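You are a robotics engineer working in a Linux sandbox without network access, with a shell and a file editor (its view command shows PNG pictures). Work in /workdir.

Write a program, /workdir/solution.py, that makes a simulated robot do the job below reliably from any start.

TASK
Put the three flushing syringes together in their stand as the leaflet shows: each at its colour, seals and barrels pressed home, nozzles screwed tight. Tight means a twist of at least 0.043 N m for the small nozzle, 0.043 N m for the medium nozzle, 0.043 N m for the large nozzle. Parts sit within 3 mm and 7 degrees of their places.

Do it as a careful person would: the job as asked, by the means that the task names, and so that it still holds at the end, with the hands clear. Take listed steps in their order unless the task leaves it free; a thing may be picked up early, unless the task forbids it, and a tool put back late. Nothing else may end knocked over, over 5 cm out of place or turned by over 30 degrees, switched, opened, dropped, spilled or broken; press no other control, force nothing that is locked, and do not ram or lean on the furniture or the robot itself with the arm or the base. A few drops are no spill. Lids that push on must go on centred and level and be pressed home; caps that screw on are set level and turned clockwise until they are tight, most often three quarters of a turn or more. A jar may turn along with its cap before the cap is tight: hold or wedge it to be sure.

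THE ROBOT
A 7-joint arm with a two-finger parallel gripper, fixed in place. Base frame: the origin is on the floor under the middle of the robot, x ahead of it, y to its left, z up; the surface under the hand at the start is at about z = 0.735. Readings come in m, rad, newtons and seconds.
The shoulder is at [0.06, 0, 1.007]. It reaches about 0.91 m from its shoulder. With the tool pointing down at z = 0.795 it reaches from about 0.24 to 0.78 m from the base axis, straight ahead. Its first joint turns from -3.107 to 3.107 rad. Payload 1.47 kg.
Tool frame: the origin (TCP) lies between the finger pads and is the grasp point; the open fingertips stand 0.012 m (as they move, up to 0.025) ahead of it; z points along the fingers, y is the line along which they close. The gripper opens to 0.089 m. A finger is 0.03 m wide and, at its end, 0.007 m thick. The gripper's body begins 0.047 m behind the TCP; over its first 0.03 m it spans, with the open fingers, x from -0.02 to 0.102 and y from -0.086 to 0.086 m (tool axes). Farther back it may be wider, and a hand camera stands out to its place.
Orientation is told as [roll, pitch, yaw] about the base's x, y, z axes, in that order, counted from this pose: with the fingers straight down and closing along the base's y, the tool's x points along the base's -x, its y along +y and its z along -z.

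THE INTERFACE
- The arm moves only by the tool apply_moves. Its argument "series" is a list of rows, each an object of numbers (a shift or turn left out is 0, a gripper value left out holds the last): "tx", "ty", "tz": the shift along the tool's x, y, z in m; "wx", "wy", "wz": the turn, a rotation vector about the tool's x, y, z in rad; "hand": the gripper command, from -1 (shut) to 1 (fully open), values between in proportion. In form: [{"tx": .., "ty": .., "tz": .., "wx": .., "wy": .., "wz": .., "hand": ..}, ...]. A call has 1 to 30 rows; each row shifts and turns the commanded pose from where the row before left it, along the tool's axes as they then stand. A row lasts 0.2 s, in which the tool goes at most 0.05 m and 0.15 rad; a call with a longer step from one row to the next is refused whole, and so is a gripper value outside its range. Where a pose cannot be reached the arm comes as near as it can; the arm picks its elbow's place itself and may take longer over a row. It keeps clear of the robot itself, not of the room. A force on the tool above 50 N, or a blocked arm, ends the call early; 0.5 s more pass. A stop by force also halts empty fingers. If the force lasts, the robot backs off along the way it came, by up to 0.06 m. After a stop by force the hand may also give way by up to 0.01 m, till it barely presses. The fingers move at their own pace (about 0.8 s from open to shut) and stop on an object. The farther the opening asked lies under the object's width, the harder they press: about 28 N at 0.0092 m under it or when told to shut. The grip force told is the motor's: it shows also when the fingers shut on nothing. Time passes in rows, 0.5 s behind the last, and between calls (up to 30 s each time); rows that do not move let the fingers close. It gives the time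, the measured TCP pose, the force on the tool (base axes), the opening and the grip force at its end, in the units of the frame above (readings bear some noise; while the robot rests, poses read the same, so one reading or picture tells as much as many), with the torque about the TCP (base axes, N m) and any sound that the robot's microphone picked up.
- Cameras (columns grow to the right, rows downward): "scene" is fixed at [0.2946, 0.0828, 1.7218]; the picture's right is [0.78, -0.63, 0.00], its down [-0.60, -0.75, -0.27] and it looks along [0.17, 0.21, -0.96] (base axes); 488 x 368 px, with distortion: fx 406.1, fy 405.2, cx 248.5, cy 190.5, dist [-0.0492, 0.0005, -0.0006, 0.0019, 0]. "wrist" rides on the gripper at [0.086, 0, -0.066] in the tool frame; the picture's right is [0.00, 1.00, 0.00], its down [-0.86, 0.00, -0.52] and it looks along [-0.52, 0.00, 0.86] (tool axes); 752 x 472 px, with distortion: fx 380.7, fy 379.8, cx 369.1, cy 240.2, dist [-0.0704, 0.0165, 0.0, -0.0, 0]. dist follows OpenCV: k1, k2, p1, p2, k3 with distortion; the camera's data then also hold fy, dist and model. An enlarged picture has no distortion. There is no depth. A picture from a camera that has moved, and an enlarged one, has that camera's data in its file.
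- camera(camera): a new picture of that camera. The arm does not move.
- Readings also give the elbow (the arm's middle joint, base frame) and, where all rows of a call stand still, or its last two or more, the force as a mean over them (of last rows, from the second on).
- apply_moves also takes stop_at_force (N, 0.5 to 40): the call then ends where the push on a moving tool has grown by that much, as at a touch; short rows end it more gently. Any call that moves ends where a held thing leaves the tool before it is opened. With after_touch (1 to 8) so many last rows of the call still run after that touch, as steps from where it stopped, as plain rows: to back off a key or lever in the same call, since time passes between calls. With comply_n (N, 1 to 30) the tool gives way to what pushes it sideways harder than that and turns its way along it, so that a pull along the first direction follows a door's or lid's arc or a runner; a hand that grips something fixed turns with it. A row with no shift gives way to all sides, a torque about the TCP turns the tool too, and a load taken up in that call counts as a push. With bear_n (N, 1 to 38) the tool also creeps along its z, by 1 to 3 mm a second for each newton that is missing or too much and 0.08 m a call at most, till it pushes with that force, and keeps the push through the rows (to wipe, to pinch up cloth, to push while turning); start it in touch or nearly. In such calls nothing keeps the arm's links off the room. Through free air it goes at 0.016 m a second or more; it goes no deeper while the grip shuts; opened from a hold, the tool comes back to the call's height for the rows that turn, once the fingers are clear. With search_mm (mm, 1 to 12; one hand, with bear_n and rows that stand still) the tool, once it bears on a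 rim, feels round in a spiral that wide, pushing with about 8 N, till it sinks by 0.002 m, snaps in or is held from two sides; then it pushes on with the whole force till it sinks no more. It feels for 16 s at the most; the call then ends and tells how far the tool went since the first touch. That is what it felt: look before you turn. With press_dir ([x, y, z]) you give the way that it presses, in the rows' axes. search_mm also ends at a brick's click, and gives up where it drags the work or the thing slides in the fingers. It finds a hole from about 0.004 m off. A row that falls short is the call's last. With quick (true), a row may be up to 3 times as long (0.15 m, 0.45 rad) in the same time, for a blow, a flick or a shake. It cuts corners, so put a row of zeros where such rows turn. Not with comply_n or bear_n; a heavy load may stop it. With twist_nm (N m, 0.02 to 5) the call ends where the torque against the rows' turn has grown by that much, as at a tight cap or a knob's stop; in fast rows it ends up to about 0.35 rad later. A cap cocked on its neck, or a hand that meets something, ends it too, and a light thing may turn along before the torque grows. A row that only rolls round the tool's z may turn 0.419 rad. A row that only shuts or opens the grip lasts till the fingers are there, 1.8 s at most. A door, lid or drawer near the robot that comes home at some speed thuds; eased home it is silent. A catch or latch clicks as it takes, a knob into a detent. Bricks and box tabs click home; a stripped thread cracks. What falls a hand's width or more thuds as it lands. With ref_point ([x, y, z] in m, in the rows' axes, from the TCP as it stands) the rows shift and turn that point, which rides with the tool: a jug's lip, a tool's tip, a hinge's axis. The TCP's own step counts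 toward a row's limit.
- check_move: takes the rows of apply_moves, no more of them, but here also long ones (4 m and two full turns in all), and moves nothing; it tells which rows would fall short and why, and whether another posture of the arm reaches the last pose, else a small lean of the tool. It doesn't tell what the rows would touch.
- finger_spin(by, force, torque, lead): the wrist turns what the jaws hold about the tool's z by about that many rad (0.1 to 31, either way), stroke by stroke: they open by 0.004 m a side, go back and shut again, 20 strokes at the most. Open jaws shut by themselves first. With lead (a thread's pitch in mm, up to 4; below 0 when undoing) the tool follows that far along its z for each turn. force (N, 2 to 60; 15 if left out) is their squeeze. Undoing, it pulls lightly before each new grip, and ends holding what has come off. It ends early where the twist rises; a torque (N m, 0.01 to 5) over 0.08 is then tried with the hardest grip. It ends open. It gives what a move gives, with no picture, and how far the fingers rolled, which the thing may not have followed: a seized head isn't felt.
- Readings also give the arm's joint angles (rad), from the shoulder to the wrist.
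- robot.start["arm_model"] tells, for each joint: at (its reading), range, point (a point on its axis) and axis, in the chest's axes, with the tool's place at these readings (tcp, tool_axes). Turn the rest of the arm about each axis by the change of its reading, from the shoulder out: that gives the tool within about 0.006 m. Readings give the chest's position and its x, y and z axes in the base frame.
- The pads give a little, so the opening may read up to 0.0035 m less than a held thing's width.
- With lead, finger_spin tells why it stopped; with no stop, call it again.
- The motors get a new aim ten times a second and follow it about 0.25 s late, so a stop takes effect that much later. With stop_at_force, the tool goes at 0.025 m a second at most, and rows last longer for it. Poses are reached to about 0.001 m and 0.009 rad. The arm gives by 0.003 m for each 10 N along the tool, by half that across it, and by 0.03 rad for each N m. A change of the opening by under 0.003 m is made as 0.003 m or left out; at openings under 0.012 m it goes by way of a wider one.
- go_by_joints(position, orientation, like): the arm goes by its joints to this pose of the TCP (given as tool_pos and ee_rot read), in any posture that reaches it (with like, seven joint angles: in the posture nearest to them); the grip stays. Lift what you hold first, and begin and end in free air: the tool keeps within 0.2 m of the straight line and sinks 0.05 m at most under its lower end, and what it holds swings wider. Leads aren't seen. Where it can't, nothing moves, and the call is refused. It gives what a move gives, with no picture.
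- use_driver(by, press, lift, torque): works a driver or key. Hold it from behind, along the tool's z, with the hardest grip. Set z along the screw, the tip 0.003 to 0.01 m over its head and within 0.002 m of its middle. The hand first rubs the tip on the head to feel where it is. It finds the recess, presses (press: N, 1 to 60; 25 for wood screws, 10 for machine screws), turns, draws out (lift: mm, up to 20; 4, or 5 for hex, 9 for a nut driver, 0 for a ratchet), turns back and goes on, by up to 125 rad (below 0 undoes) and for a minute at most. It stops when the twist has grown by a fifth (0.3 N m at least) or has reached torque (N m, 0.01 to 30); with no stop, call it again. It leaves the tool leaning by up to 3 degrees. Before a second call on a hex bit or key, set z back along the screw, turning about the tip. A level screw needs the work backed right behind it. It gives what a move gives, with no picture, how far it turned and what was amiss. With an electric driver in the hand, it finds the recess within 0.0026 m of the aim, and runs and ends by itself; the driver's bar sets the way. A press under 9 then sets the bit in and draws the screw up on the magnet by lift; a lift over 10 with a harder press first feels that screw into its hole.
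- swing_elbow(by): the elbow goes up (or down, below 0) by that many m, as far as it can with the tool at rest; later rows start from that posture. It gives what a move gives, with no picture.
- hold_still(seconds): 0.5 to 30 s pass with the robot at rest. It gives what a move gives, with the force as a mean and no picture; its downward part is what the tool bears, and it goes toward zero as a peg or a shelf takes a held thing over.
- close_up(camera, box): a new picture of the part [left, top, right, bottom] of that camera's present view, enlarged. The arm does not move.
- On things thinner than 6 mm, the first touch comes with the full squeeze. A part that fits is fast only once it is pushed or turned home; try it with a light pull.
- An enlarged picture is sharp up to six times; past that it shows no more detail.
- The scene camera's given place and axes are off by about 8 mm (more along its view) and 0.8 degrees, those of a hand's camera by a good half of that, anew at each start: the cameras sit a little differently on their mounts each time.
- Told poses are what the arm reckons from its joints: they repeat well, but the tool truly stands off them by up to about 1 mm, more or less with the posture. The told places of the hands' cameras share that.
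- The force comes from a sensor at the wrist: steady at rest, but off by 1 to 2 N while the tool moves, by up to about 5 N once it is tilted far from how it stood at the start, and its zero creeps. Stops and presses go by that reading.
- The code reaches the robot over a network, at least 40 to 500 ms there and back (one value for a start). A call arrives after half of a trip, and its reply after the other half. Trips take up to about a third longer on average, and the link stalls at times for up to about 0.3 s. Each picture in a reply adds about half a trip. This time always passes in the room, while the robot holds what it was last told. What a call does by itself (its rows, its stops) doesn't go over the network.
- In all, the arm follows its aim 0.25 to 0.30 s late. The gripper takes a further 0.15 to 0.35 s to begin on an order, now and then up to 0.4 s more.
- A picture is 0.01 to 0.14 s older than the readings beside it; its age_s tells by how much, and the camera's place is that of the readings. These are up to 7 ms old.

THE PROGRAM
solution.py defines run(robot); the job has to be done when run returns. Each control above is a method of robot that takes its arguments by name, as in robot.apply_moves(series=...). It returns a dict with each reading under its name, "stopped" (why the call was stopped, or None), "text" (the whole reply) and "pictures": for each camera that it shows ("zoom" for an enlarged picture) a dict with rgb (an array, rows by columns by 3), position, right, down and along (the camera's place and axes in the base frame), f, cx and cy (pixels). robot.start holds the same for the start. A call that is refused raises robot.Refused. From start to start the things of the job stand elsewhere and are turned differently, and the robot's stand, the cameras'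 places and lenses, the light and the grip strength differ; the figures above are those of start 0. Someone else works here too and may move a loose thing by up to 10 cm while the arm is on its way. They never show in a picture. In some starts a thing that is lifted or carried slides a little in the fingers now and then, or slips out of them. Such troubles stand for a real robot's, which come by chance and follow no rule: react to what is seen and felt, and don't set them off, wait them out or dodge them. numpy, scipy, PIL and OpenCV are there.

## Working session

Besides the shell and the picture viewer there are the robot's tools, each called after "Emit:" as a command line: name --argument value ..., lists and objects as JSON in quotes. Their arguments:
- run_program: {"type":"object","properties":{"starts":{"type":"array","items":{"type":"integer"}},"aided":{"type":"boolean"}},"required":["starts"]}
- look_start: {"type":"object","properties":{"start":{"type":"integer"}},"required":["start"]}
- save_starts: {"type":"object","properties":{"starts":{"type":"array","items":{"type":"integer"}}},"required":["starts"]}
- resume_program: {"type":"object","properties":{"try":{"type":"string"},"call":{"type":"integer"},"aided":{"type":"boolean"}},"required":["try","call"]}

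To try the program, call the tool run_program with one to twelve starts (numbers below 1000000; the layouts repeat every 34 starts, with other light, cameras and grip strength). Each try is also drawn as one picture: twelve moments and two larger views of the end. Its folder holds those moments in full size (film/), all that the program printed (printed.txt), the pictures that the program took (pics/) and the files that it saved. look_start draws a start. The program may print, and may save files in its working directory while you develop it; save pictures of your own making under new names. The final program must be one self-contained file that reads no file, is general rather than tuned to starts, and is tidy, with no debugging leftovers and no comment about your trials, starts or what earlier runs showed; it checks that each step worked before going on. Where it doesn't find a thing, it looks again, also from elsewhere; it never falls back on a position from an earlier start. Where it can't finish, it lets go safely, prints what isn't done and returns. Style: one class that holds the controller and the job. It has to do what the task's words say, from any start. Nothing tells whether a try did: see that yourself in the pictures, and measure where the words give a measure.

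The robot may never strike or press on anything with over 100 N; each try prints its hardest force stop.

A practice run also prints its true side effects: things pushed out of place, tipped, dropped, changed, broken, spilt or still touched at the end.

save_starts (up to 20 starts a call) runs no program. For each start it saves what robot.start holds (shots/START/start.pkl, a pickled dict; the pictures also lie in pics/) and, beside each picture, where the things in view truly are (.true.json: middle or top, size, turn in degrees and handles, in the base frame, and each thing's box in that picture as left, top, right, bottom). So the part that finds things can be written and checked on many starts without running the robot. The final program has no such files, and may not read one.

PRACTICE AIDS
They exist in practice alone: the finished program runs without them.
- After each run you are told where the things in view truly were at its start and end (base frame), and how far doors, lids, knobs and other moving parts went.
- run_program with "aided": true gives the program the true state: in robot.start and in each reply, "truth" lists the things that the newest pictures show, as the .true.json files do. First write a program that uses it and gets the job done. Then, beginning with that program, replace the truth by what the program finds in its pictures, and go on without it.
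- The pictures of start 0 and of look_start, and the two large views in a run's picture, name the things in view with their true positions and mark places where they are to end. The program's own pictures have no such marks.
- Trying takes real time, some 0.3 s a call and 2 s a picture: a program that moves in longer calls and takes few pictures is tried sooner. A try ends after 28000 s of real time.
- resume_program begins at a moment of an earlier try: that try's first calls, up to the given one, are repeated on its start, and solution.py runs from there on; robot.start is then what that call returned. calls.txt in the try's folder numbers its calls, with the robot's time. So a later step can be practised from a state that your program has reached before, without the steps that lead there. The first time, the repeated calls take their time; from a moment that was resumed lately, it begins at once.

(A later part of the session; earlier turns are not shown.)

```bash
cd /workdir; sed -n 720,1100p dev/core.py
```

```text
        return best

    def fit_mount(self, views, stands):
        """The camera mount and the stand pose that explain all views; also each view's share of matching edges."""
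        found = []
        for view, stand in zip(views, stands):
            eye = view
            for reach in (6 * MM, 3 * MM, 1.5 * MM, MM):
                flat, edges, normals, _ = self.stand_edges(eye, stand, reach)

                def misses(mount):
                    seen = self.project(self.remount(view, self.mount + mount), self.on_stand(stand, flat))
                    return np.r_[((seen - edges) * normals).sum(axis=1), mount / 0.01]

                change = least_squares(misses, np.zeros(6), loss='soft_l1', f_scale=0.5, x_scale=MM).x
                eye = self.remount(view, self.mount + change)
            found.append((flat, edges, normals))

        def all_misses(values):
            return [((self.project(self.remount(view, values[:6]), self.on_stand(values[6:], flat)) - edges)
                     * normals).sum(axis=1) for view, (flat, edges, normals) in zip(views, found)]

        values = np.r_[self.mount, np.mean([stand[:2] for stand in stands], axis=0), stands[-1][2]]
        for loss in ('soft_l1', 'cauchy'):
            values = least_squares(lambda trial: np.concatenate(all_misses(trial) + [trial[:6] / 0.01]), values,
                                   loss=loss, f_scale=0.7, x_scale=MM).x
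        return values[:6], values[6:], [np.mean(abs(miss) < 1.2) for miss in all_misses(values)]

    def lookouts(self, near):
        """Goes from one place with a wide view of the bench to the next, the nearest first, and gives the views."""
        places = [at_height(SHOULDER + radius * heading(angle), 1.03)
                  for radius in (0.36, 0.54) for angle in np.arange(-0.45, 2.0, 0.4)]
        for place in sorted(places, key=lambda place: apart(place + 0.1 * heading(self.azimuth(place)), near)):
            self.travel(place, self.azimuth(place) + USUAL_YAW, opening=None if self.held else FULL_OPENING)
            yield self.look()

    def search_stand(self, near):
        for view in self.lookouts(near):
            stand = self.find_stand(view, free_camera=True)
            if stand is not None:
                return stand
        raise Setback('the stand is nowhere to be seen')

    def track_stand(self, view):
        """Measures the stand's pose anew, with a search if need be; tells whether it stood where it was thought to."""
        stand, share = self.fit_stand(view, self.stand)
        stand = stand if share > 0.45 else self.find_stand(view)
        steady = stand is not None and apart(stand, self.stand) < 5 * MM and abs(wrap(stand[2] - self.stand[2])) < 0.05
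        self.stand = self.search_stand(self.stand) if stand is None else stand
        return steady

    def calibrate(self):
        """Finds the stand, and from several views of it how the hand camera really sits on its mount."""
        stand = self.find_stand(self.make_view(self.robot.start['pictures']['wrist']), free_camera=True)
        if stand is None:
            stand = self.find_stand(self.make_view(self.robot.start['pictures']['scene'], False), free_camera=True)
        self.unfold(self.azimuth(self.tool if stand is None else stand))
        for _ in range(4):
            stand = self.search_stand(self.tool) if stand is None else stand
            views, stands, biases = [], [], []
            for offset, z, side in ((-0.6, 0.97, 0.05), (-2.2, 0.97, -0.05), (-3.7, 0.96, 0), (-2, 0.92, 0.04),
                                    (-0.6, 0.915, -0.03)):
                yaw = self.azimuth(stand) + offset
                self.travel(at_height(stand, z) - 0.02 * heading(yaw) + side * heading(yaw + np.pi / 2), yaw)
                self.pause()
                view = self.look()
                found = self.find_stand(view, free_camera=True)
                biases.append(view.tool - self.reading['tool_pos'])
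                if found is not None:
                    views.append(view)
                    stands.append(found)
            if len(views) >= 4:
                mount, stand, shares = self.fit_mount(views, stands)
                if min(shares) > 0.7:
                    self.aim = self.aim + np.mean(biases, axis=0) - self.bias
                    self.mount, self.stand, self.bias = mount, stand, np.mean(biases, axis=0)
                    return
            stand = stands[-1] if stands else None
        raise Setback('the views of the stand do not agree')

    # ------------------------------------------------------------------ finding parts

    def loose_parts(self):
        return [part for part in PARTS.values()
                if part is not self.held and not any(part is other for other in self.placed[part.size])]

    def across_stand(self, points):
        """How far points lie along and across the stand from its middle."""
        return ((points - at_height(self.stand, 0)) @ turn(UP * self.stand[2]))[..., :2]

    def ground(self, point):
        """The height of what a thing at a point rests on."""
        return STAND_TOP if (abs(self.across_stand(point)) < STAND_HALF).all() else TRAY

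    def is_bar(self, view, pixels):
        """Whether a patch is one of the stand's coloured bars."""
        flat = self.across_stand(self.on_level(view, pixels, STAND_TOP))
        flat[:, 0] -= SOCKET_PITCH * np.clip(np.round(flat[:, 0] / SOCKET_PITCH), -1, 1)
        return (abs(flat - [0, BAR_Y]) < BAR_HALF + 2 * MM).all(axis=1).mean() > 0.9

    def is_seated(self, part, pose):
        """Whether a part in a pose rests on what takes it."""
        play = 0.025 if part.kind == 'barrel' else 2.5 * MM
        return (pose.axis[2] > UPRIGHT and apart(pose.base, self.socket(part.size)) < 3 * MM
                and part.home - 3 * MM < pose.base[2] - SOCKET_FLOOR < part.seat + play)

    def coloured(self, view, part, pose):
        """The mask of what shows of a part in its colour."""
        mask = self.silhouette(view, part.profile, pose)[0] & (1 - self.hidden(view))
        return mask & (1 - self.silhouette(view, part.body[2:], pose)[0]) if part.kind == 'barrel' else mask

    def rate(self, view, part, pose, freedom):
        """Fits a part to a view from a first guess; gives a score, which is 1 at best, and the pose."""
        pose, share = self.fit_shape([view], part.profile, part.colour, pose, freedom, (5 * MM, 2.5 * MM, 1.2 * MM),
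                                     part.middle)
        _, _, pixels, normals = self.silhouette(view, part.profile, pose)
        (maybe, surely), inside = self.colour_masks(view, part.colour), self.coloured(view, part, pose)
        shown = ~self.sample(self.hidden(view), pixels)
        if shown.mean() < 0.6 or not inside.any():
            return 0.0, pose
        spill = self.sample(surely, (pixels + (1.5 + 1.5 * MM * self.scale(view, pose.base)) * normals)[shown]).mean()
        return 0.6 * ((maybe & inside).sum() / inside.sum() - spill) + 0.4 * share, pose

    def lay_over(self, view, part, pixels, axis):
        """Lays a part with a given axis over a patch of its colour; gives their overlap and the pose."""
        lift = part.middle if axis[2] else 0.9 * part.profile[:, 1].max()
        centre = pixels.mean(axis=0)
        level = self.ground(self.on_level(view, centre, STAND_TOP + lift)[0]) + lift
        pose = Pose(self.on_level(view, centre, level)[0] - part.middle * axis, axis)
        for _ in range(2):
            shape = self.coloured(view, part, pose)
            moments = cv2.moments(shape)
            if apart(pose.base, SHOULDER) > 0.88 or not 0.4 * moments['m00'] < len(pixels) < 2.2 * moments['m00']:
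                return 0.0, pose
            middle = np.array([moments['m10'], moments['m01']]) / moments['m00']
            seen, drawn = self.on_level(view, [centre, middle], level)
            pose = Pose(pose.base + seen - drawn, axis)
        common = self.sample(shape, pixels).sum()
        return common / (len(pixels) + moments['m00'] - common), pose

    @staticmethod
    def anyhow(pose, rise):
        """The freedom of a part that may lie or lean in any way."""
        across = unit(np.cross(pose.axis, [0.001, 0, 1]))
        return 3 * np.array(SIDEWAYS + shifts(UP * rise) + turns(0.06 * across, 0.1 * np.cross(across, pose.axis)))

    def matches(self, view, part, pixels, fallen):
        """Scores and poses of a part that would explain a patch of its colour: standing, and if asked also lying."""
        overlap, pose = self.lay_over(view, part, pixels, UP)
        if overlap:
            yield self.rate(view, part, pose, 3 * np.array(SIDEWAYS))
        points = self.on_level(view, pixels, TRAY + 0.01)[:, :2]
        if fallen and self.in_work_area(points.mean(axis=0), STRAY) and not self.is_bar(view, pixels):
            longest = np.linalg.eigh(np.cov(points.T))[1][:, 1]
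            guesses = [self.lay_over(view, part, pixels, heading(np.arctan2(*longest[::-1]) + angle))
                       for angle in np.arange(8) * np.pi / 4]
            for overlap, pose in sorted(guesses, key=FIRST)[-2:]:
                if overlap > 0.3:
                    score, pose = self.rate(view, part, pose, self.anyhow(pose, MM))
                    yield score - 0.05, pose

    def is_expected(self, part, pose):
        """Whether a pose agrees with the best sighting of a part so far."""
        return any(apart(seen.base, pose.base) < 0.015 and seen.axis @ pose.axis > 0.9
                   for _, seen in self.sightings[part.name][:1])

    def spot(self, view, fallen=False):
        """Notes the loose parts that a view shows, if asked also those that fell, and gives their poses by name."""
        found, seen = [], {}
        for colour in (*HUES, 'black'):
            parts = [part for part in self.loose_parts() if part.colour == colour]
            for pixels in self.blobs(view, colour) if parts else ():
                options = [(score + 0.1 * self.is_expected(part, pose), pose, part)
                           for part in parts for score, pose in self.matches(view, part, pixels, fallen)]
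                found += sorted(options, key=FIRST)[-1:]
        for part in self.loose_parts() if fallen else ():
            if len(self.placed[part.size]) == KINDS.index(part.kind):
                seated = Pose(self.socket(part.size) + UP * part.seat, UP)
                found.append((*self.rate(view, part, seated, 0.2 * np.array(SIDEWAYS + shifts(UP * 0.02))), part))
        for score, pose, part in sorted(found, key=FIRST, reverse=True):
            if score > 0.6 and part.name not in seen:
                seen[part.name], earlier = pose, self.sightings[part.name]
                score = max(score, earlier[0][0]) if self.is_expected(part, pose) else score
                others = [entry for entry in earlier if apart(entry[1].base, pose.base) > 0.015]
                self.sightings[part.name] = sorted(others + [(score, pose)], key=FIRST, reverse=True)
        return seen

    def survey(self, fallen=False):
        """Looks over the bench beside the stand, for the parts and for plain ground to set a part down on."""
        grid = np.mgrid[-0.3:0.9:4 * MM, -0.5:0.9:4 * MM].reshape(2, -1).T
        grid, plain = np.c_[grid, np.full(len(grid), TRAY)], False
        for offset in (0.1, -0.4, 0.6):
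            place = at_height(SHOULDER + 0.48 * heading(self.azimuth(self.stand) + offset), OVERVIEW)
            self.travel(place, self.azimuth(place) + USUAL_YAW, opening=FULL_OPENING)
            view = self.look()
            if fallen and offset == 0.1:
                self.track_stand(view)
            self.spot(view, fallen)
            plain |= ~self.sample(self.hidden(view) | self.edge_mask(view), self.project(view, grid))
        if self.work_area is None:
            places = [entries[0][1].base for entries in self.sightings.values() if entries] + [self.stand]
            self.work_area = ConvexHull([(place + MM * heading(angle))[:2] for place in places for angle in range(6)])
        self.plain = grid[:, :2], plain & self.in_work_area(grid[:, :2], 0.035)

    def in_work_area(self, points, margin):
        """Whether level points lie, up to a margin, among the places where the stand and the parts first stood."""
        return (points @ self.work_area.equations[:, :2].T + self.work_area.equations[:, 2]).max(axis=-1) < margin

    def viewing_height(self, part, pose, place):
        """The least height over a part at which the hand can roll freely."""
        points = self.obstacles(part)
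        distances = np.linalg.norm((points - place)[:, :2], axis=1)
        return max(self.surface(part, pose)[:, 2].max() + 0.05, points[distances < 0.08, 2].max(initial=0) + 0.04,
                   points[distances < 0.17, 2].max(initial=0) - 0.025)

    def inspect(self, part, pose, offset):
        """The pose of a part that stands or lies about as given, as seen from two sides; None if it isn't there."""
        middle, guesses = pose.base + part.middle * pose.axis, []
        for yaw in self.azimuth(middle) + offset - np.array([0, 1.7]):
            self.travel(at_height(middle - 0.03 * heading(yaw), OVERVIEW), yaw, opening=FULL_OPENING)
            self.pause()
            view = self.look()
            seen = self.spot(view, fallen=True).get(part.name, pose)
            if apart(seen.base + part.middle * seen.axis, middle) < 0.04:
                pose = seen
            reach = part.height if part.kind == 'barrel' else part.height / 2
            guesses.append((self.look_closely(view, [pose.base + part.middle * pose.axis], reach + 0.025), pose))
        return self.fit_fallen(part, guesses)

    def fit_fallen(self, part, guesses):
        """The pose that fits several views best, from a guess for each view; None if none fits."""
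        views, fits = [view for view, _ in guesses], []
        for (view, guess), rise in product(guesses, (-8 * MM, 0, 8 * MM)):
            ray = view.place - guess.base - part.middle * guess.axis
            start = Pose(guess.base + ray * rise / ray[2], guess.axis)
            fits.append(self.fit_shape(views, part.profile, part.colour, start, self.anyhow(guess, 2 * MM),
                                       (5 * MM, 3 * MM, 1.5 * MM, MM), part.middle))
        pose, share = max(fits, key=SECOND)
        if pose.axis[2] > UPRIGHT:
            return Pose(pose.base + part.middle * (pose.axis - UP), UP) if share > 0.4 else None
        if not self.in_work_area((pose.base + part.middle * pose.axis)[:2], STRAY):
            return None
        if part.kind == 'barrel':
            return self.trace_barrel(views, part, pose) if share > 0.25 else None
        return pose if share > 0.4 else None

    def trace_barrel(self, views, part, flange):
        """The pose of a lying barrel whose flange is known, from the faint edges of its clear body, or None."""
        def sharpness(pose):
            outlines = [(view, 'clear', *self.silhouette(view, part.body[2:], pose)[2:]) for view in views]
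            return np.mean([np.minimum(self.find_edges(*outline, reach=1)[1], 8).mean() for outline in outlines])

        middle, direction = flange.base + part.middle * flange.axis, np.arctan2(flange.axis[1], flange.axis[0])
        axes = [unit(heading(direction + way + angle) + UP * rise) for way, angle, rise
                in product((0, np.pi), np.arange(-0.21, 0.22, 0.035), np.arange(-0.26, 0.3, 0.07))]
        pose = max((Pose(middle - part.middle * axis, axis) for axis in axes), key=sharpness)
        return pose if sharpness(pose) > 2 else None

    def shows_hole(self, views, part, pose):
        """Whether the face that a standing seal turns up is the one with the hole."""
        ring, ratios = np.array([heading(angle) for angle in np.arange(24) * np.pi / 12]), []
        for view in views:
            light = cv2.GaussianBlur(view.rgb.astype(np.float32), (0, 0), 2).mean(axis=2)
            inner, outer = (np.median(map_coordinates(
                light, self.project(view, pose.base + UP * part.height + radius * ring).T[::-1], order=1))
                for radius in (1.5 * MM, part.width / 2 - 3.5 * MM))
            ratios.append(inner / (outer + 1e-6))
        return np.mean(ratios) < 0.65

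    def measure(self, part, pose, trusted):
        """The exact pose of a part that stands about as given, from close by; None if it doesn't stand there."""
        hold, yaw = self.plan_grasp(part, pose)
        place, lean = self.tool_pose(hold, pose, yaw)
        other_yaw = yaw + (-1.3 if yaw - self.azimuth(place) > -3 else 1.3)
        self.travel(at_height(place, self.safe_height()), other_yaw, lean, part.width + 0.02)
        view = self.look()
        seen = pose if trusted else self.spot(view).get(part.name, pose)
        if apart(seen.base, pose.base) > 0.012:
            return None
        self.go(at_height(place, self.viewing_height(part, seen, place)), other_yaw, lean)
        views = []
        for view_yaw in (other_yaw, yaw):
            self.move(self.aim, view_yaw, swivel=0.3)
            self.pause()
            views.append(self.look_at(self.foresee(view), part, seen))
        pose, share = self.fit_shape(views, part.profile, part.colour, seen, SIDEWAYS + shifts(UP * 5 * MM),
                                     (4 * MM, 2 * MM, MM, 0.6 * MM))
        if share < 0.4:
            return None
        if part.kind == 'seal' and self.shows_hole(views, part, pose):
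            return Pose(pose.base + UP * part.height, -UP)
        return pose

    def locate(self, part, fallen):
        """Finds a part and measures its pose; it is taken to stand unless it fell or doesn't show up that way."""
        near, lookouts, tried = self.aim, None, []
        for _ in range(40):
            fresh = [entry for entry in self.sightings[part.name]
                     if sum(apart(entry[1].base, place) < 0.015 for place in tried) < 3]
            if not fresh:
                lookouts, fallen = lookouts or self.lookouts(near), True
                view = next(lookouts, None)
                if view is None:
                    break
                self.spot(view, fallen)
                continue
            guess = fresh[0][1]
            near, fallen = guess.base, fallen or guess.axis[2] < UPRIGHT or len(tried) > 1
            pose = self.inspect(part, guess, USUAL_YAW - 1.6 * (len(tried) % 3)) if fallen else guess
            if pose is not None and pose.axis[2] > UPRIGHT and not self.is_seated(part, pose):
                pose = self.measure(part, pose, trusted=fallen)
            if pose is not None:
                self.sightings[part.name] = [(1.0, pose)]
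                return pose
            self.sightings[part.name] = [entry for entry in self.sightings[part.name] if entry is not fresh[0]]
            tried.append(near)
        raise Setback(f'the {part.name} is nowhere to be seen')

    # ------------------------------------------------------------------ taking and setting down

    def held_pose(self, view):
        return Pose(view.tool + view.tool_axes @ self.hold.base, view.tool_axes @ self.hold.axis)

    @staticmethod
    def in_hand(view, pose):
        """A pose in the tool's axes, centred between the pads."""
        return Pose((pose.base - view.tool) @ view.tool_axes * [1, 0, 1], unit(pose.axis @ view.tool_axes * [1, 0, 1]))

    def grip(self, part, pose, width, place):
        """Lowers the open hand to a place, closes it on a part that is so wide there, and lifts the part a little."""
        if not self.move(place, step=5 * MM, stop_at_force=4):
            tips = [(0, side * (self.gap / 2 + 4 * MM), self.fingertip(self.gap)) for side in (-1, 1)]
            self.bumps.append(self.tool + tips @ self.orientation(self.yaw, self.lean).T)
            self.move(self.aim + UP * 2 * MM)
            place = self.aim if np.linalg.norm(self.aim - place) < 7 * MM else place
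        miss = place - self.look().tool
        if np.linalg.norm(miss) > 5 * MM:
            self.resync()
            raise Setback(f'the hand did not get to the {part.name}')
        if np.linalg.norm(miss) > 0.7 * MM:
            self.move(self.aim + miss)
        self.set_opening(0)
        if not -4.5 * MM < self.gap - width < 3 * MM:
            raise Setback(f'the fingers did not close on the {part.name}')
        self.held, self.hold, self.hold_gap = part, self.in_hand(self.look(), pose), self.gap
        self.sightings[part.name], self.bumps = [], []
        self.move(self.aim + UP * 0.015)

    def take(self, part, pose):
        """Picks up a standing part."""
        hold, yaw = self.plan_grasp(part, pose)
        place, lean = self.tool_pose(hold, pose, yaw)
        if abs(yaw - self.yaw) > 0.3:
            self.travel(at_height(place, pose.base[2] + part.height + 0.05), yaw, lean)
        self.go(at_height(place, pose.base[2] + part.height + 0.034), yaw, lean)
        self.grip(part, pose, part.width, place)

    def let_go(self):
        self.held = None
        self.move(self.aim + UP * 0.5 * MM)
        self.set_opening(self.hold_gap + 0.017)

    def plan_side_grasp(self, part, pose, obstacles, scooping):
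        """The best grip on a fallen part; a scooping one comes from the robot's side, with the camera raised."""
        azimuth, plans = self.azimuth(pose.base), [Plan(np.inf, None, None, None, None, None)]
        floor = max(self.surface(part, pose)[:, 2].min(), BENCH)
        toward_top = np.arctan2(pose.axis[1], pose.axis[0]) - azimuth
        offsets = (toward_top + np.array([0] if scooping else [0, np.pi])) % -TURN
        heights = part.height * np.array([0.72, 0.56, 0.4]) if part.height > 0.05 else [6.5 * MM]
        for offset, tilt, (rank, height) in product(YAWS if abs(pose.axis[2]) > UPRIGHT else offsets,
                                                    [-SCOOP] if scooping else TILTS, enumerate(heights)):
            yaw, width = azimuth + offset, 2 * np.interp(height, *part.body.T)
            point, lean = pose.base + height * pose.axis, self.tilted(yaw, tilt)
            if not tilt:
                lean = self.reaching(point + UP * 0.035, yaw, lean)
            axes = self.orientation(yaw, lean)
            place = point - axes @ [0.01 * np.sin(tilt), 0, 0.017 + 0.004 * abs(np.sin(tilt))]
            place[2] = max(place[2], floor + 2.5 * MM + abs(axes[2]) @ [0.015, width / 2 + 0.01, self.fingertip(width)])
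            if abs(offset + np.pi) < (0.75 if scooping else 2.8) and self.in_reach(place + UP * 0.015, yaw, lean):
                cost = self.crowding(obstacles, place, axes, width + 0.013) + 0.3 * rank
                if scooping:
```

```bash
cd /workdir; sed -n 1100,1500p dev/core.py
```

```text
                if scooping:
                    cost += abs(offset + np.pi) + 20 * max(0, 0.5 - apart(point, SHOULDER))
                else:
                    cost += 4 * abs(tilt) - 0.1 * np.cos(offset)
                plans.append(Plan(cost, place, yaw, lean, tilt, width))
        return min(plans, key=FIRST)

    def plan_set_down(self, tilt):
        """The place, yaw and lean at which the held part touches plain, free ground, with the hand tilted as given."""
        part, obstacles, (grid, plain) = self.held, self.obstacles(), self.plain
        things, rough, plans = cKDTree(obstacles[:, :2]), cKDTree(grid[~plain]), []
        for spot, offset in product(grid[plain][::23], YAWS[::2]):
            yaw = self.azimuth(spot) + offset
            lean = self.tilted(yaw, tilt)
            axes = self.orientation(yaw, lean)
            base, axis = axes @ self.hold.base, axes @ self.hold.axis
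            line = base + np.outer(np.linspace(0, part.height, 7), axis)
            radii = np.interp(np.linspace(0, part.height, 7), *part.body.T)
            place = at_height(spot - line[3, :2], TRAY - (line[:, 2] - radii * np.hypot(*axis[:2])).min())
            if self.in_reach(place + UP * 0.02, yaw, lean):
                cost = (20 * np.clip(1 - (things.query((place + line)[:, :2])[0] - radii) / 0.025, 0, 1).max()
                        + 10 * np.clip(1 - (rough.query((place + line)[:, :2])[0] - radii) / 0.02, 0, 1).mean()
                        + 10 * abs(apart(spot, SHOULDER) - 0.54)
                        + (1 - np.cos(offset) if axis[2] > 0.5 else
                           abs(wrap(np.arctan2(-axis[1], -axis[0]) - self.azimuth(spot)))))
                plans.append((cost, place, yaw, lean, Pose(place + base, axis)))
        best = [(np.inf,)]
        for cost, place, yaw, lean, pose in sorted(plans, key=FIRST)[:300]:
            cost += self.crowding(obstacles, place, self.orientation(yaw, lean), self.hold_gap + 0.017)
            if pose.axis[2] < 0.5:
                cost += min(self.plan_side_grasp(part, pose, obstacles, scooping=True).cost, 30)
            best.append((cost, place, yaw, lean))
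        cost, *plan = min(best, key=FIRST)
        if not plan:
            raise Setback(f'there is no room to set the {part.name} down')
        return plan

    def set_down(self, tilt):
        """Sets the held part down on free ground, with the camera's side of the hand lowered by an angle."""
        part = self.held
        place, yaw, lean = self.plan_set_down(tilt)
        self.travel(place + UP * 0.04, yaw, lean)
        if not self.feel_down(0.025, step=5 * MM, force=4):
            self.feel_down(0.03)
        pose = self.held_pose(self.look())
        self.let_go()
        self.sightings[part.name] = [(1.0, pose if pose.axis[2] < 0.5 else Pose(at_height(pose.base, TRAY), UP))]
        self.move(self.aim + UP * 0.03, step=0.01)

    def make_room(self, part, pose, cost):
        """Sets aside the standing part that hinders the grip on a fallen one most; tells whether there was one."""
        standing = [other for other in self.loose_parts()
                    if other is not part and any(seen.axis[2] > UPRIGHT for _, seen in self.sightings[other.name][:1])]
        least, other = min(((self.plan_side_grasp(part, pose, self.obstacles(part, other), scooping=False).cost, other)
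                            for other in standing), key=FIRST, default=(cost, None))
        if least > cost - 1:
            return False
        pose = self.locate(other, fallen=True)
        if pose.axis[2] > UPRIGHT:
            self.take(other, pose)
            self.set_down(self.uprighting_tilt())
        return True

    def turn_up(self, part, pose):
        """Turns a fallen part a quarter turn toward upright, or lays it where the hand has the room for that."""
        obstacles = self.obstacles(part)
        plan = self.plan_side_grasp(part, pose, obstacles, scooping=True)
        scooping = plan.cost < 4 and pose.axis[2] < 0.5
        if not scooping:
            plan = self.plan_side_grasp(part, pose, obstacles, scooping=False)
            if plan.cost > BLOCKED and self.make_room(part, pose, plan.cost):
                return
        if plan.place is None:
            raise Setback(f'the {part.name} is out of reach')
        self.travel(at_height(plan.place, self.safe_height() - 0.02), plan.yaw, plan.lean, plan.width + 0.013)
        self.grip(part, pose, plan.width, plan.place)
        tilt, most = self.uprighting_tilt(), 0.8 if part.height > 0.05 else 0.47
        self.set_down(min(tilt, most) if scooping or abs(tilt) < most else plan.tilt)

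    def uprighting_tilt(self):
        """The angle by which the camera's side of the hand has to go down for the held part to be upright."""
        return wrap(np.arctan2(-self.hold.axis[0], -self.hold.axis[2]) - 1) + 1

    # ------------------------------------------------------------------ putting together

    def check_hold(self, view):
        """Measures whether the part has slid or turned in the fingers, and takes note of it."""
        part, pose, (x, y, _) = self.held, self.held_pose(view), view.tool_axes.T
        close, pivot, fits = self.look_at(view, part, pose), part.grip - 0.017, []
        sliding = shifts(pose.axis * 5 * MM, y * 0.7 * MM, x * 0.1 * MM)
        tilts = (0,) if part.kind == 'seal' else (0, -0.06, 0.06)
        for tilt, freedom in [(0, sliding), *product(tilts, [sliding + turns(y * 0.03)])]:
            axis = turn(y * tilt) @ pose.axis
            guess = Pose(pose.base + pivot * (pose.axis - axis), axis)
            fitted, share = self.fit_shape([close], part.profile, part.colour, guess, freedom,
                                           (6 * MM, 3 * MM, 1.5 * MM, 0.7 * MM), pivot)
            fits.append((share - abs(tilt) / 2 - np.linalg.norm(fitted.axis - pose.axis), fitted))
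        score, fitted = max(fits, key=FIRST)
        if score > 0.35 and np.linalg.norm(fitted.base - pose.base) > 1.5 * MM:
            self.hold = self.in_hand(view, fitted)

    def find_target(self, view, part):
        """Where the axis of the part's socket, or of the syringe in it, stands."""
        target = self.socket(part.size)
        if part.kind != 'plunger':
            below = PARTS['barrel' if part.kind == 'nozzle' else 'plunger', part.size]
            profile = below.profile[2 if below.kind == 'plunger' else 0:]
            pose, share = self.fit_shape([view], profile, below.colour, self.home_pose(below), SIDEWAYS,
                                         (2 * MM, MM, 0.7 * MM), cover=self.cover(view))
            if share > 0.4 and apart(pose.base, target) < 1.6 * MM:
                target = target + at_height(pose.base - target, 0) * (0.8 if below.kind == 'plunger' else 0.45)
        return target

    def resting_pose(self, view, part):
        """The pose of the held part on its syringe's axis; it can't be lower than its seat."""
        return Pose(at_height(self.socket(part.size), max(self.held_pose(view).base[2], SOCKET_FLOOR + part.seat)), UP)

    def lower(self, part):
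        """Lowers the held part from just over what takes it; gives the pose in which it is stopped, or None."""
        bottom, pose = self.aim[2] - (part.mouth - part.seat + 9 * MM), None
        for attempt in range(1 if part.kind == 'plunger' else 2):
            if attempt:
                self.wiggle()
            touched = self.feel_down(min(0.016, self.aim[2] - bottom), force=7 if part.kind == 'barrel' else 3.5)
            if not (touched or self.feel_down(self.aim[2] - bottom, 4 * MM, 4.5)):
                return None
            view = self.look()
            if not self.is_seated(part, self.resting_pose(view, part)):
                self.check_hold(view)
            pose = self.resting_pose(view, part)
            if self.snapped or self.is_seated(part, pose):
                break
        return pose

    def seat(self, part):
        """Carries the held part to its syringe and lowers it until it rests there; gives its pose then."""
        for nudge in ((0, 0), (0, 0), (-2, 0), (2, 0), (0, 2), (0, -2), (-4, 0), (4, 0)):
            floor = self.socket(part.size)
            _, yaw = self.choose_yaw(part, self.hold, Pose(floor + UP * part.seat, UP),
                                     part.mouth - part.seat + 0.02, self.obstacles(part))
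            if yaw is None:
                raise Setback(f'the socket for the {part.name} is out of reach')
            above, lean = self.tool_pose(self.hold, Pose(floor + UP * (part.mouth + 0.02), UP), yaw)
            if apart(above, self.aim) > 0.01:
                self.travel(at_height(above, max(above[2], self.safe_height())), yaw, lean)
                if not self.track_stand(self.look()):
                    continue
            self.go(above, yaw, lean)
            self.pause()
            view = self.look()
            if not self.track_stand(view):
                continue
            self.check_hold(view)
            target = self.find_target(view, part) + turn(UP * yaw) @ [*nudge, 0] * MM
            place, lean = self.tool_pose(self.hold, Pose(target + UP * (part.mouth + 3 * MM), UP), yaw)
            self.go(place, yaw, lean)
            self.steer(target, self.hold.base, 0.5 * MM)
            pose = self.lower(part)
            if pose is not None and (self.snapped or self.is_seated(part, pose)):
                return pose
            self.move(at_height(self.aim, above[2]), step=0.02)
            if pose is None and any(nudge):
                break
        raise Setback(f'the {part.name} does not go into its place')

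    def press_home(self, part, pose):
        """Presses on the top of a seated part with the shut fingertips until it snaps in."""
        top = at_height(self.socket(part.size), pose.base[2] + part.height)
        tip = UP * self.fingertip(0)
        self.go(top + tip + UP * 0.012, lean=LEVEL)
        self.set_opening(0)
        self.go(top + tip + UP * 0.004, lean=LEVEL)
        self.steer(top, tip, 1.2 * MM)
        zero = self.load
        if not self.feel_down(0.012):
            raise Setback(f'the {part.name} is not where it was put')
        rest = self.aim
        self.push(46, zero, pose.base[2] - SOCKET_FLOOR - part.home + 5 * MM)
        self.move(rest + UP * 0.003, step=0.01)
        if not self.snapped:
            raise Setback(f'the {part.name} does not snap in')

    def screw_on(self, part):
        """Turns a seated nozzle down stroke by stroke, pushing so that the socket's floor keeps the syringe still."""
        centre = self.socket(part.size) + UP * (part.home + 0.031)
        first, stops = self.azimuth(centre) + USUAL_YAW, 0
        self.go(at_height(centre, max(centre[2], self.aim[2])), lean=LEVEL, opening=part.width + 0.014)
        for _ in range(7):
            self.go(centre, lean=LEVEL)
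            self.move(self.aim, first, swivel=0.4)
            self.steer(centre, np.zeros(3), 0.7 * MM)
            self.set_opening(0)
            if abs(self.gap - part.width + MM) > 3 * MM:
                raise Setback(f'the {part.name} is not where it was put')
            zero, rest = self.load, self.aim
            while self.yaw > first - STROKE + 0.4 and stops < 3:
                self.push(4 if self.turned < 1 else 16 if self.turned < THREAD + 3 else 21, zero)
                before, angle = self.yaw, min(self.yaw - first + STROKE, 0.8 if stops else STROKE)
                if stops:
                    free = self.move(self.aim, before - angle, swivel=0.04, twist_nm=TIGHT)
                else:
                    free = self.move(self.aim - UP * THREAD_PITCH * angle / TURN, before - angle,
                                     swivel=0.25 if self.turned < 9 else 0.17, twist_nm=TIGHT)
                self.turned += before - self.yaw
                stops = 0 if free else stops + 1
                if not free:
                    self.move(at_height(rest, self.aim[2]), lean=LEVEL)
            self.move(at_height(rest, self.tool[2]))
            self.set_opening(part.width + 0.014)
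            if stops >= 3 and self.turned > THREAD - 1:
                return
            stops = min(stops, 1)
        raise Setback(f'the {part.name} does not get tight')

    # ------------------------------------------------------------------ the job

    def advance(self, part, fallen):
        """Finds a part and brings it as far as it can go from there; tells whether it is then fast in its place."""
        if abs(self.reading['joint angles'][2]) > 1.0:
            self.retreat()
            self.unfold(self.azimuth(self.stand))
        pose = self.locate(part, fallen)
        if pose.axis[2] < UPRIGHT:
            self.turn_up(part, pose)
            return False
        if not self.is_seated(part, pose):
            self.take(part, pose)
            self.snapped, self.turned = False, 0.0
            pose = self.seat(part)
            self.let_go()
            self.sightings[part.name] = [(1.0, pose)]
        if part.kind == 'nozzle':
            self.screw_on(part)
        elif part.kind != 'plunger' and not self.snapped:
            self.press_home(part, pose)
        self.sightings[part.name] = []
        self.placed[part.size].append(part)
        self.rise()
        return True

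    def free_hand(self):
        """Empties the hand after a setback and takes it up, clear of everything."""
        self.pause()
        if np.linalg.norm(self.tool - self.aim) > 8 * MM:
            self.resync()
        if self.held:
            self.set_down(self.uprighting_tilt() if -self.hold.axis[2] > 0.6 else 0)
        else:
            self.set_opening(self.gap + 0.014)
            self.move(self.aim + UP * 0.005)
        self.rise()

    def mount_part(self, part):
        """Gets a part fast in its place, starting anew from what is seen after a setback; tells whether it worked."""
        self.snapped, self.turned = False, 0.0
        doubtful, reasons = self.upset, Counter()
        for attempt in range(14):
            try:
                if self.upset:
                    self.free_hand()
                    self.spot(self.look(), fallen=True)
                    self.retreat()
                    self.unfold(self.azimuth(self.stand))
                    self.survey(fallen=True)
                    self.upset = False
                if self.advance(part, fallen=doubtful or attempt > 0):
                    return True
            except self.troubles as trouble:
                print(f'Setback: {trouble}.')
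                self.upset = True
                reasons[str(trouble)] += 1
                if reasons[str(trouble)] == 3:
                    break
        return False

    def restore_plunger(self, size):
        """Sees whether a plunger, with its seal if that is on, still stands in its socket, and puts it back if not."""
        plunger, *rest = self.placed[size]
        self.placed[size], self.sightings[plunger.name] = [], [(1.0, self.home_pose(plunger))]
        if self.mount_part(plunger):
            self.placed[size] += rest

    def withdraw(self):
        """Takes the hand away, empty, to where its camera has the stand in view."""
        for _ in range(4):
            try:
                if self.upset or self.held:
                    self.free_hand()
                self.retreat()
                self.unfold(self.azimuth(self.aim if self.stand is None else self.stand))
                return
            except self.troubles as trouble:
                print(f'Setback: {trouble}.')
                self.upset = True

    def shows_at_home(self, part):
        """Whether the hand camera sees a part in its final place."""
        home = self.home_pose(part)
        pose, share = self.fit_shape([self.look_at(self.look(), part, home)], part.profile, part.colour, home,
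                                     SIDEWAYS, (4 * MM, 2 * MM, MM))
        return share > 0.4 and apart(pose.base, home.base) < 4 * MM

    def report(self):
        """Tells what is not done, from the steps that were taken and a last look at each syringe's top."""
        left = [f'the {part.name} is not in its place' for part in self.loose_parts()]
        left += [f'the {size} syringe does not show in its place' for size in SIZES
                 if len(self.placed[size]) == len(KINDS) and not self.shows_at_home(PARTS['nozzle', size])]
        print(f'Not done: {"; ".join(left)}.' if left else 'All three syringes are put together.')

    def run(self):
        try:
            self.calibrate()
            self.survey()
        except self.troubles as trouble:
            print(f'Cannot begin: {trouble}.')
        else:
            for kind, size in product(KINDS, SIZES * 2):
                due = len(self.placed[size]) == KINDS.index(kind)
                if due and not self.mount_part(PARTS[kind, size]) and kind in ('seal', 'barrel'):
                    self.restore_plunger(size)
        self.withdraw()
        self.report()


def run(robot):
    SyringeJob(robot).run()
```

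```bash
cd /workdir; python3 - <<'E'
import ast,re,collections
src=open('dev/core.py').read()
t=ast.parse(src)
names=collections.Counter(re.findall(r'[A-Za-z_][A-Za-z_0-9]*',src))
for n in ast.walk(t):
    if isinstance(n,ast.FunctionDef) and names[n.name]<2: print('unused def',n.name)
for n in t.body:
    if isinstance(n,ast.Assign):
        for x in ast.walk(n.targets[0]):
            if isinstance(x,ast.Name) and names[x.id]<2: print('unused const',x.id)
    if isinstance(n,(ast.Import,ast.ImportFrom)):
        for a in n.names:
            if names[(a.asname or a.name)]<2: print('unused import',a.name)
for f in ast.walk(t):
    if isinstance(f,ast.FunctionDef):
        st=collections.Counter(); ld=collections.Counter()
        for x in ast.walk(f):
            if isinstance(x,ast.Name):
                (st if isinstance(x.ctx,ast.Store) else ld)[x.id]+=1
        for a in f.args.args:
            if a.arg!='self' and not ld[a.arg]: print('unused arg',f.name,a.arg)
        for k in st:
            if not ld[k] and k!='_': print('unused local',f.name,k)
E
python3 -m pyflakes dev/core.py 2>&1 | head; cp dev/core.py dev/core_v4.py; cp dev/core.py solution.py; python3 -c "import ast;ast.parse(open('solution.py').read())"; ls
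```

```text
unused def __init__
python3.13: No module named pyflakes
dev
pics
runs
shots
solution.py
start0
```

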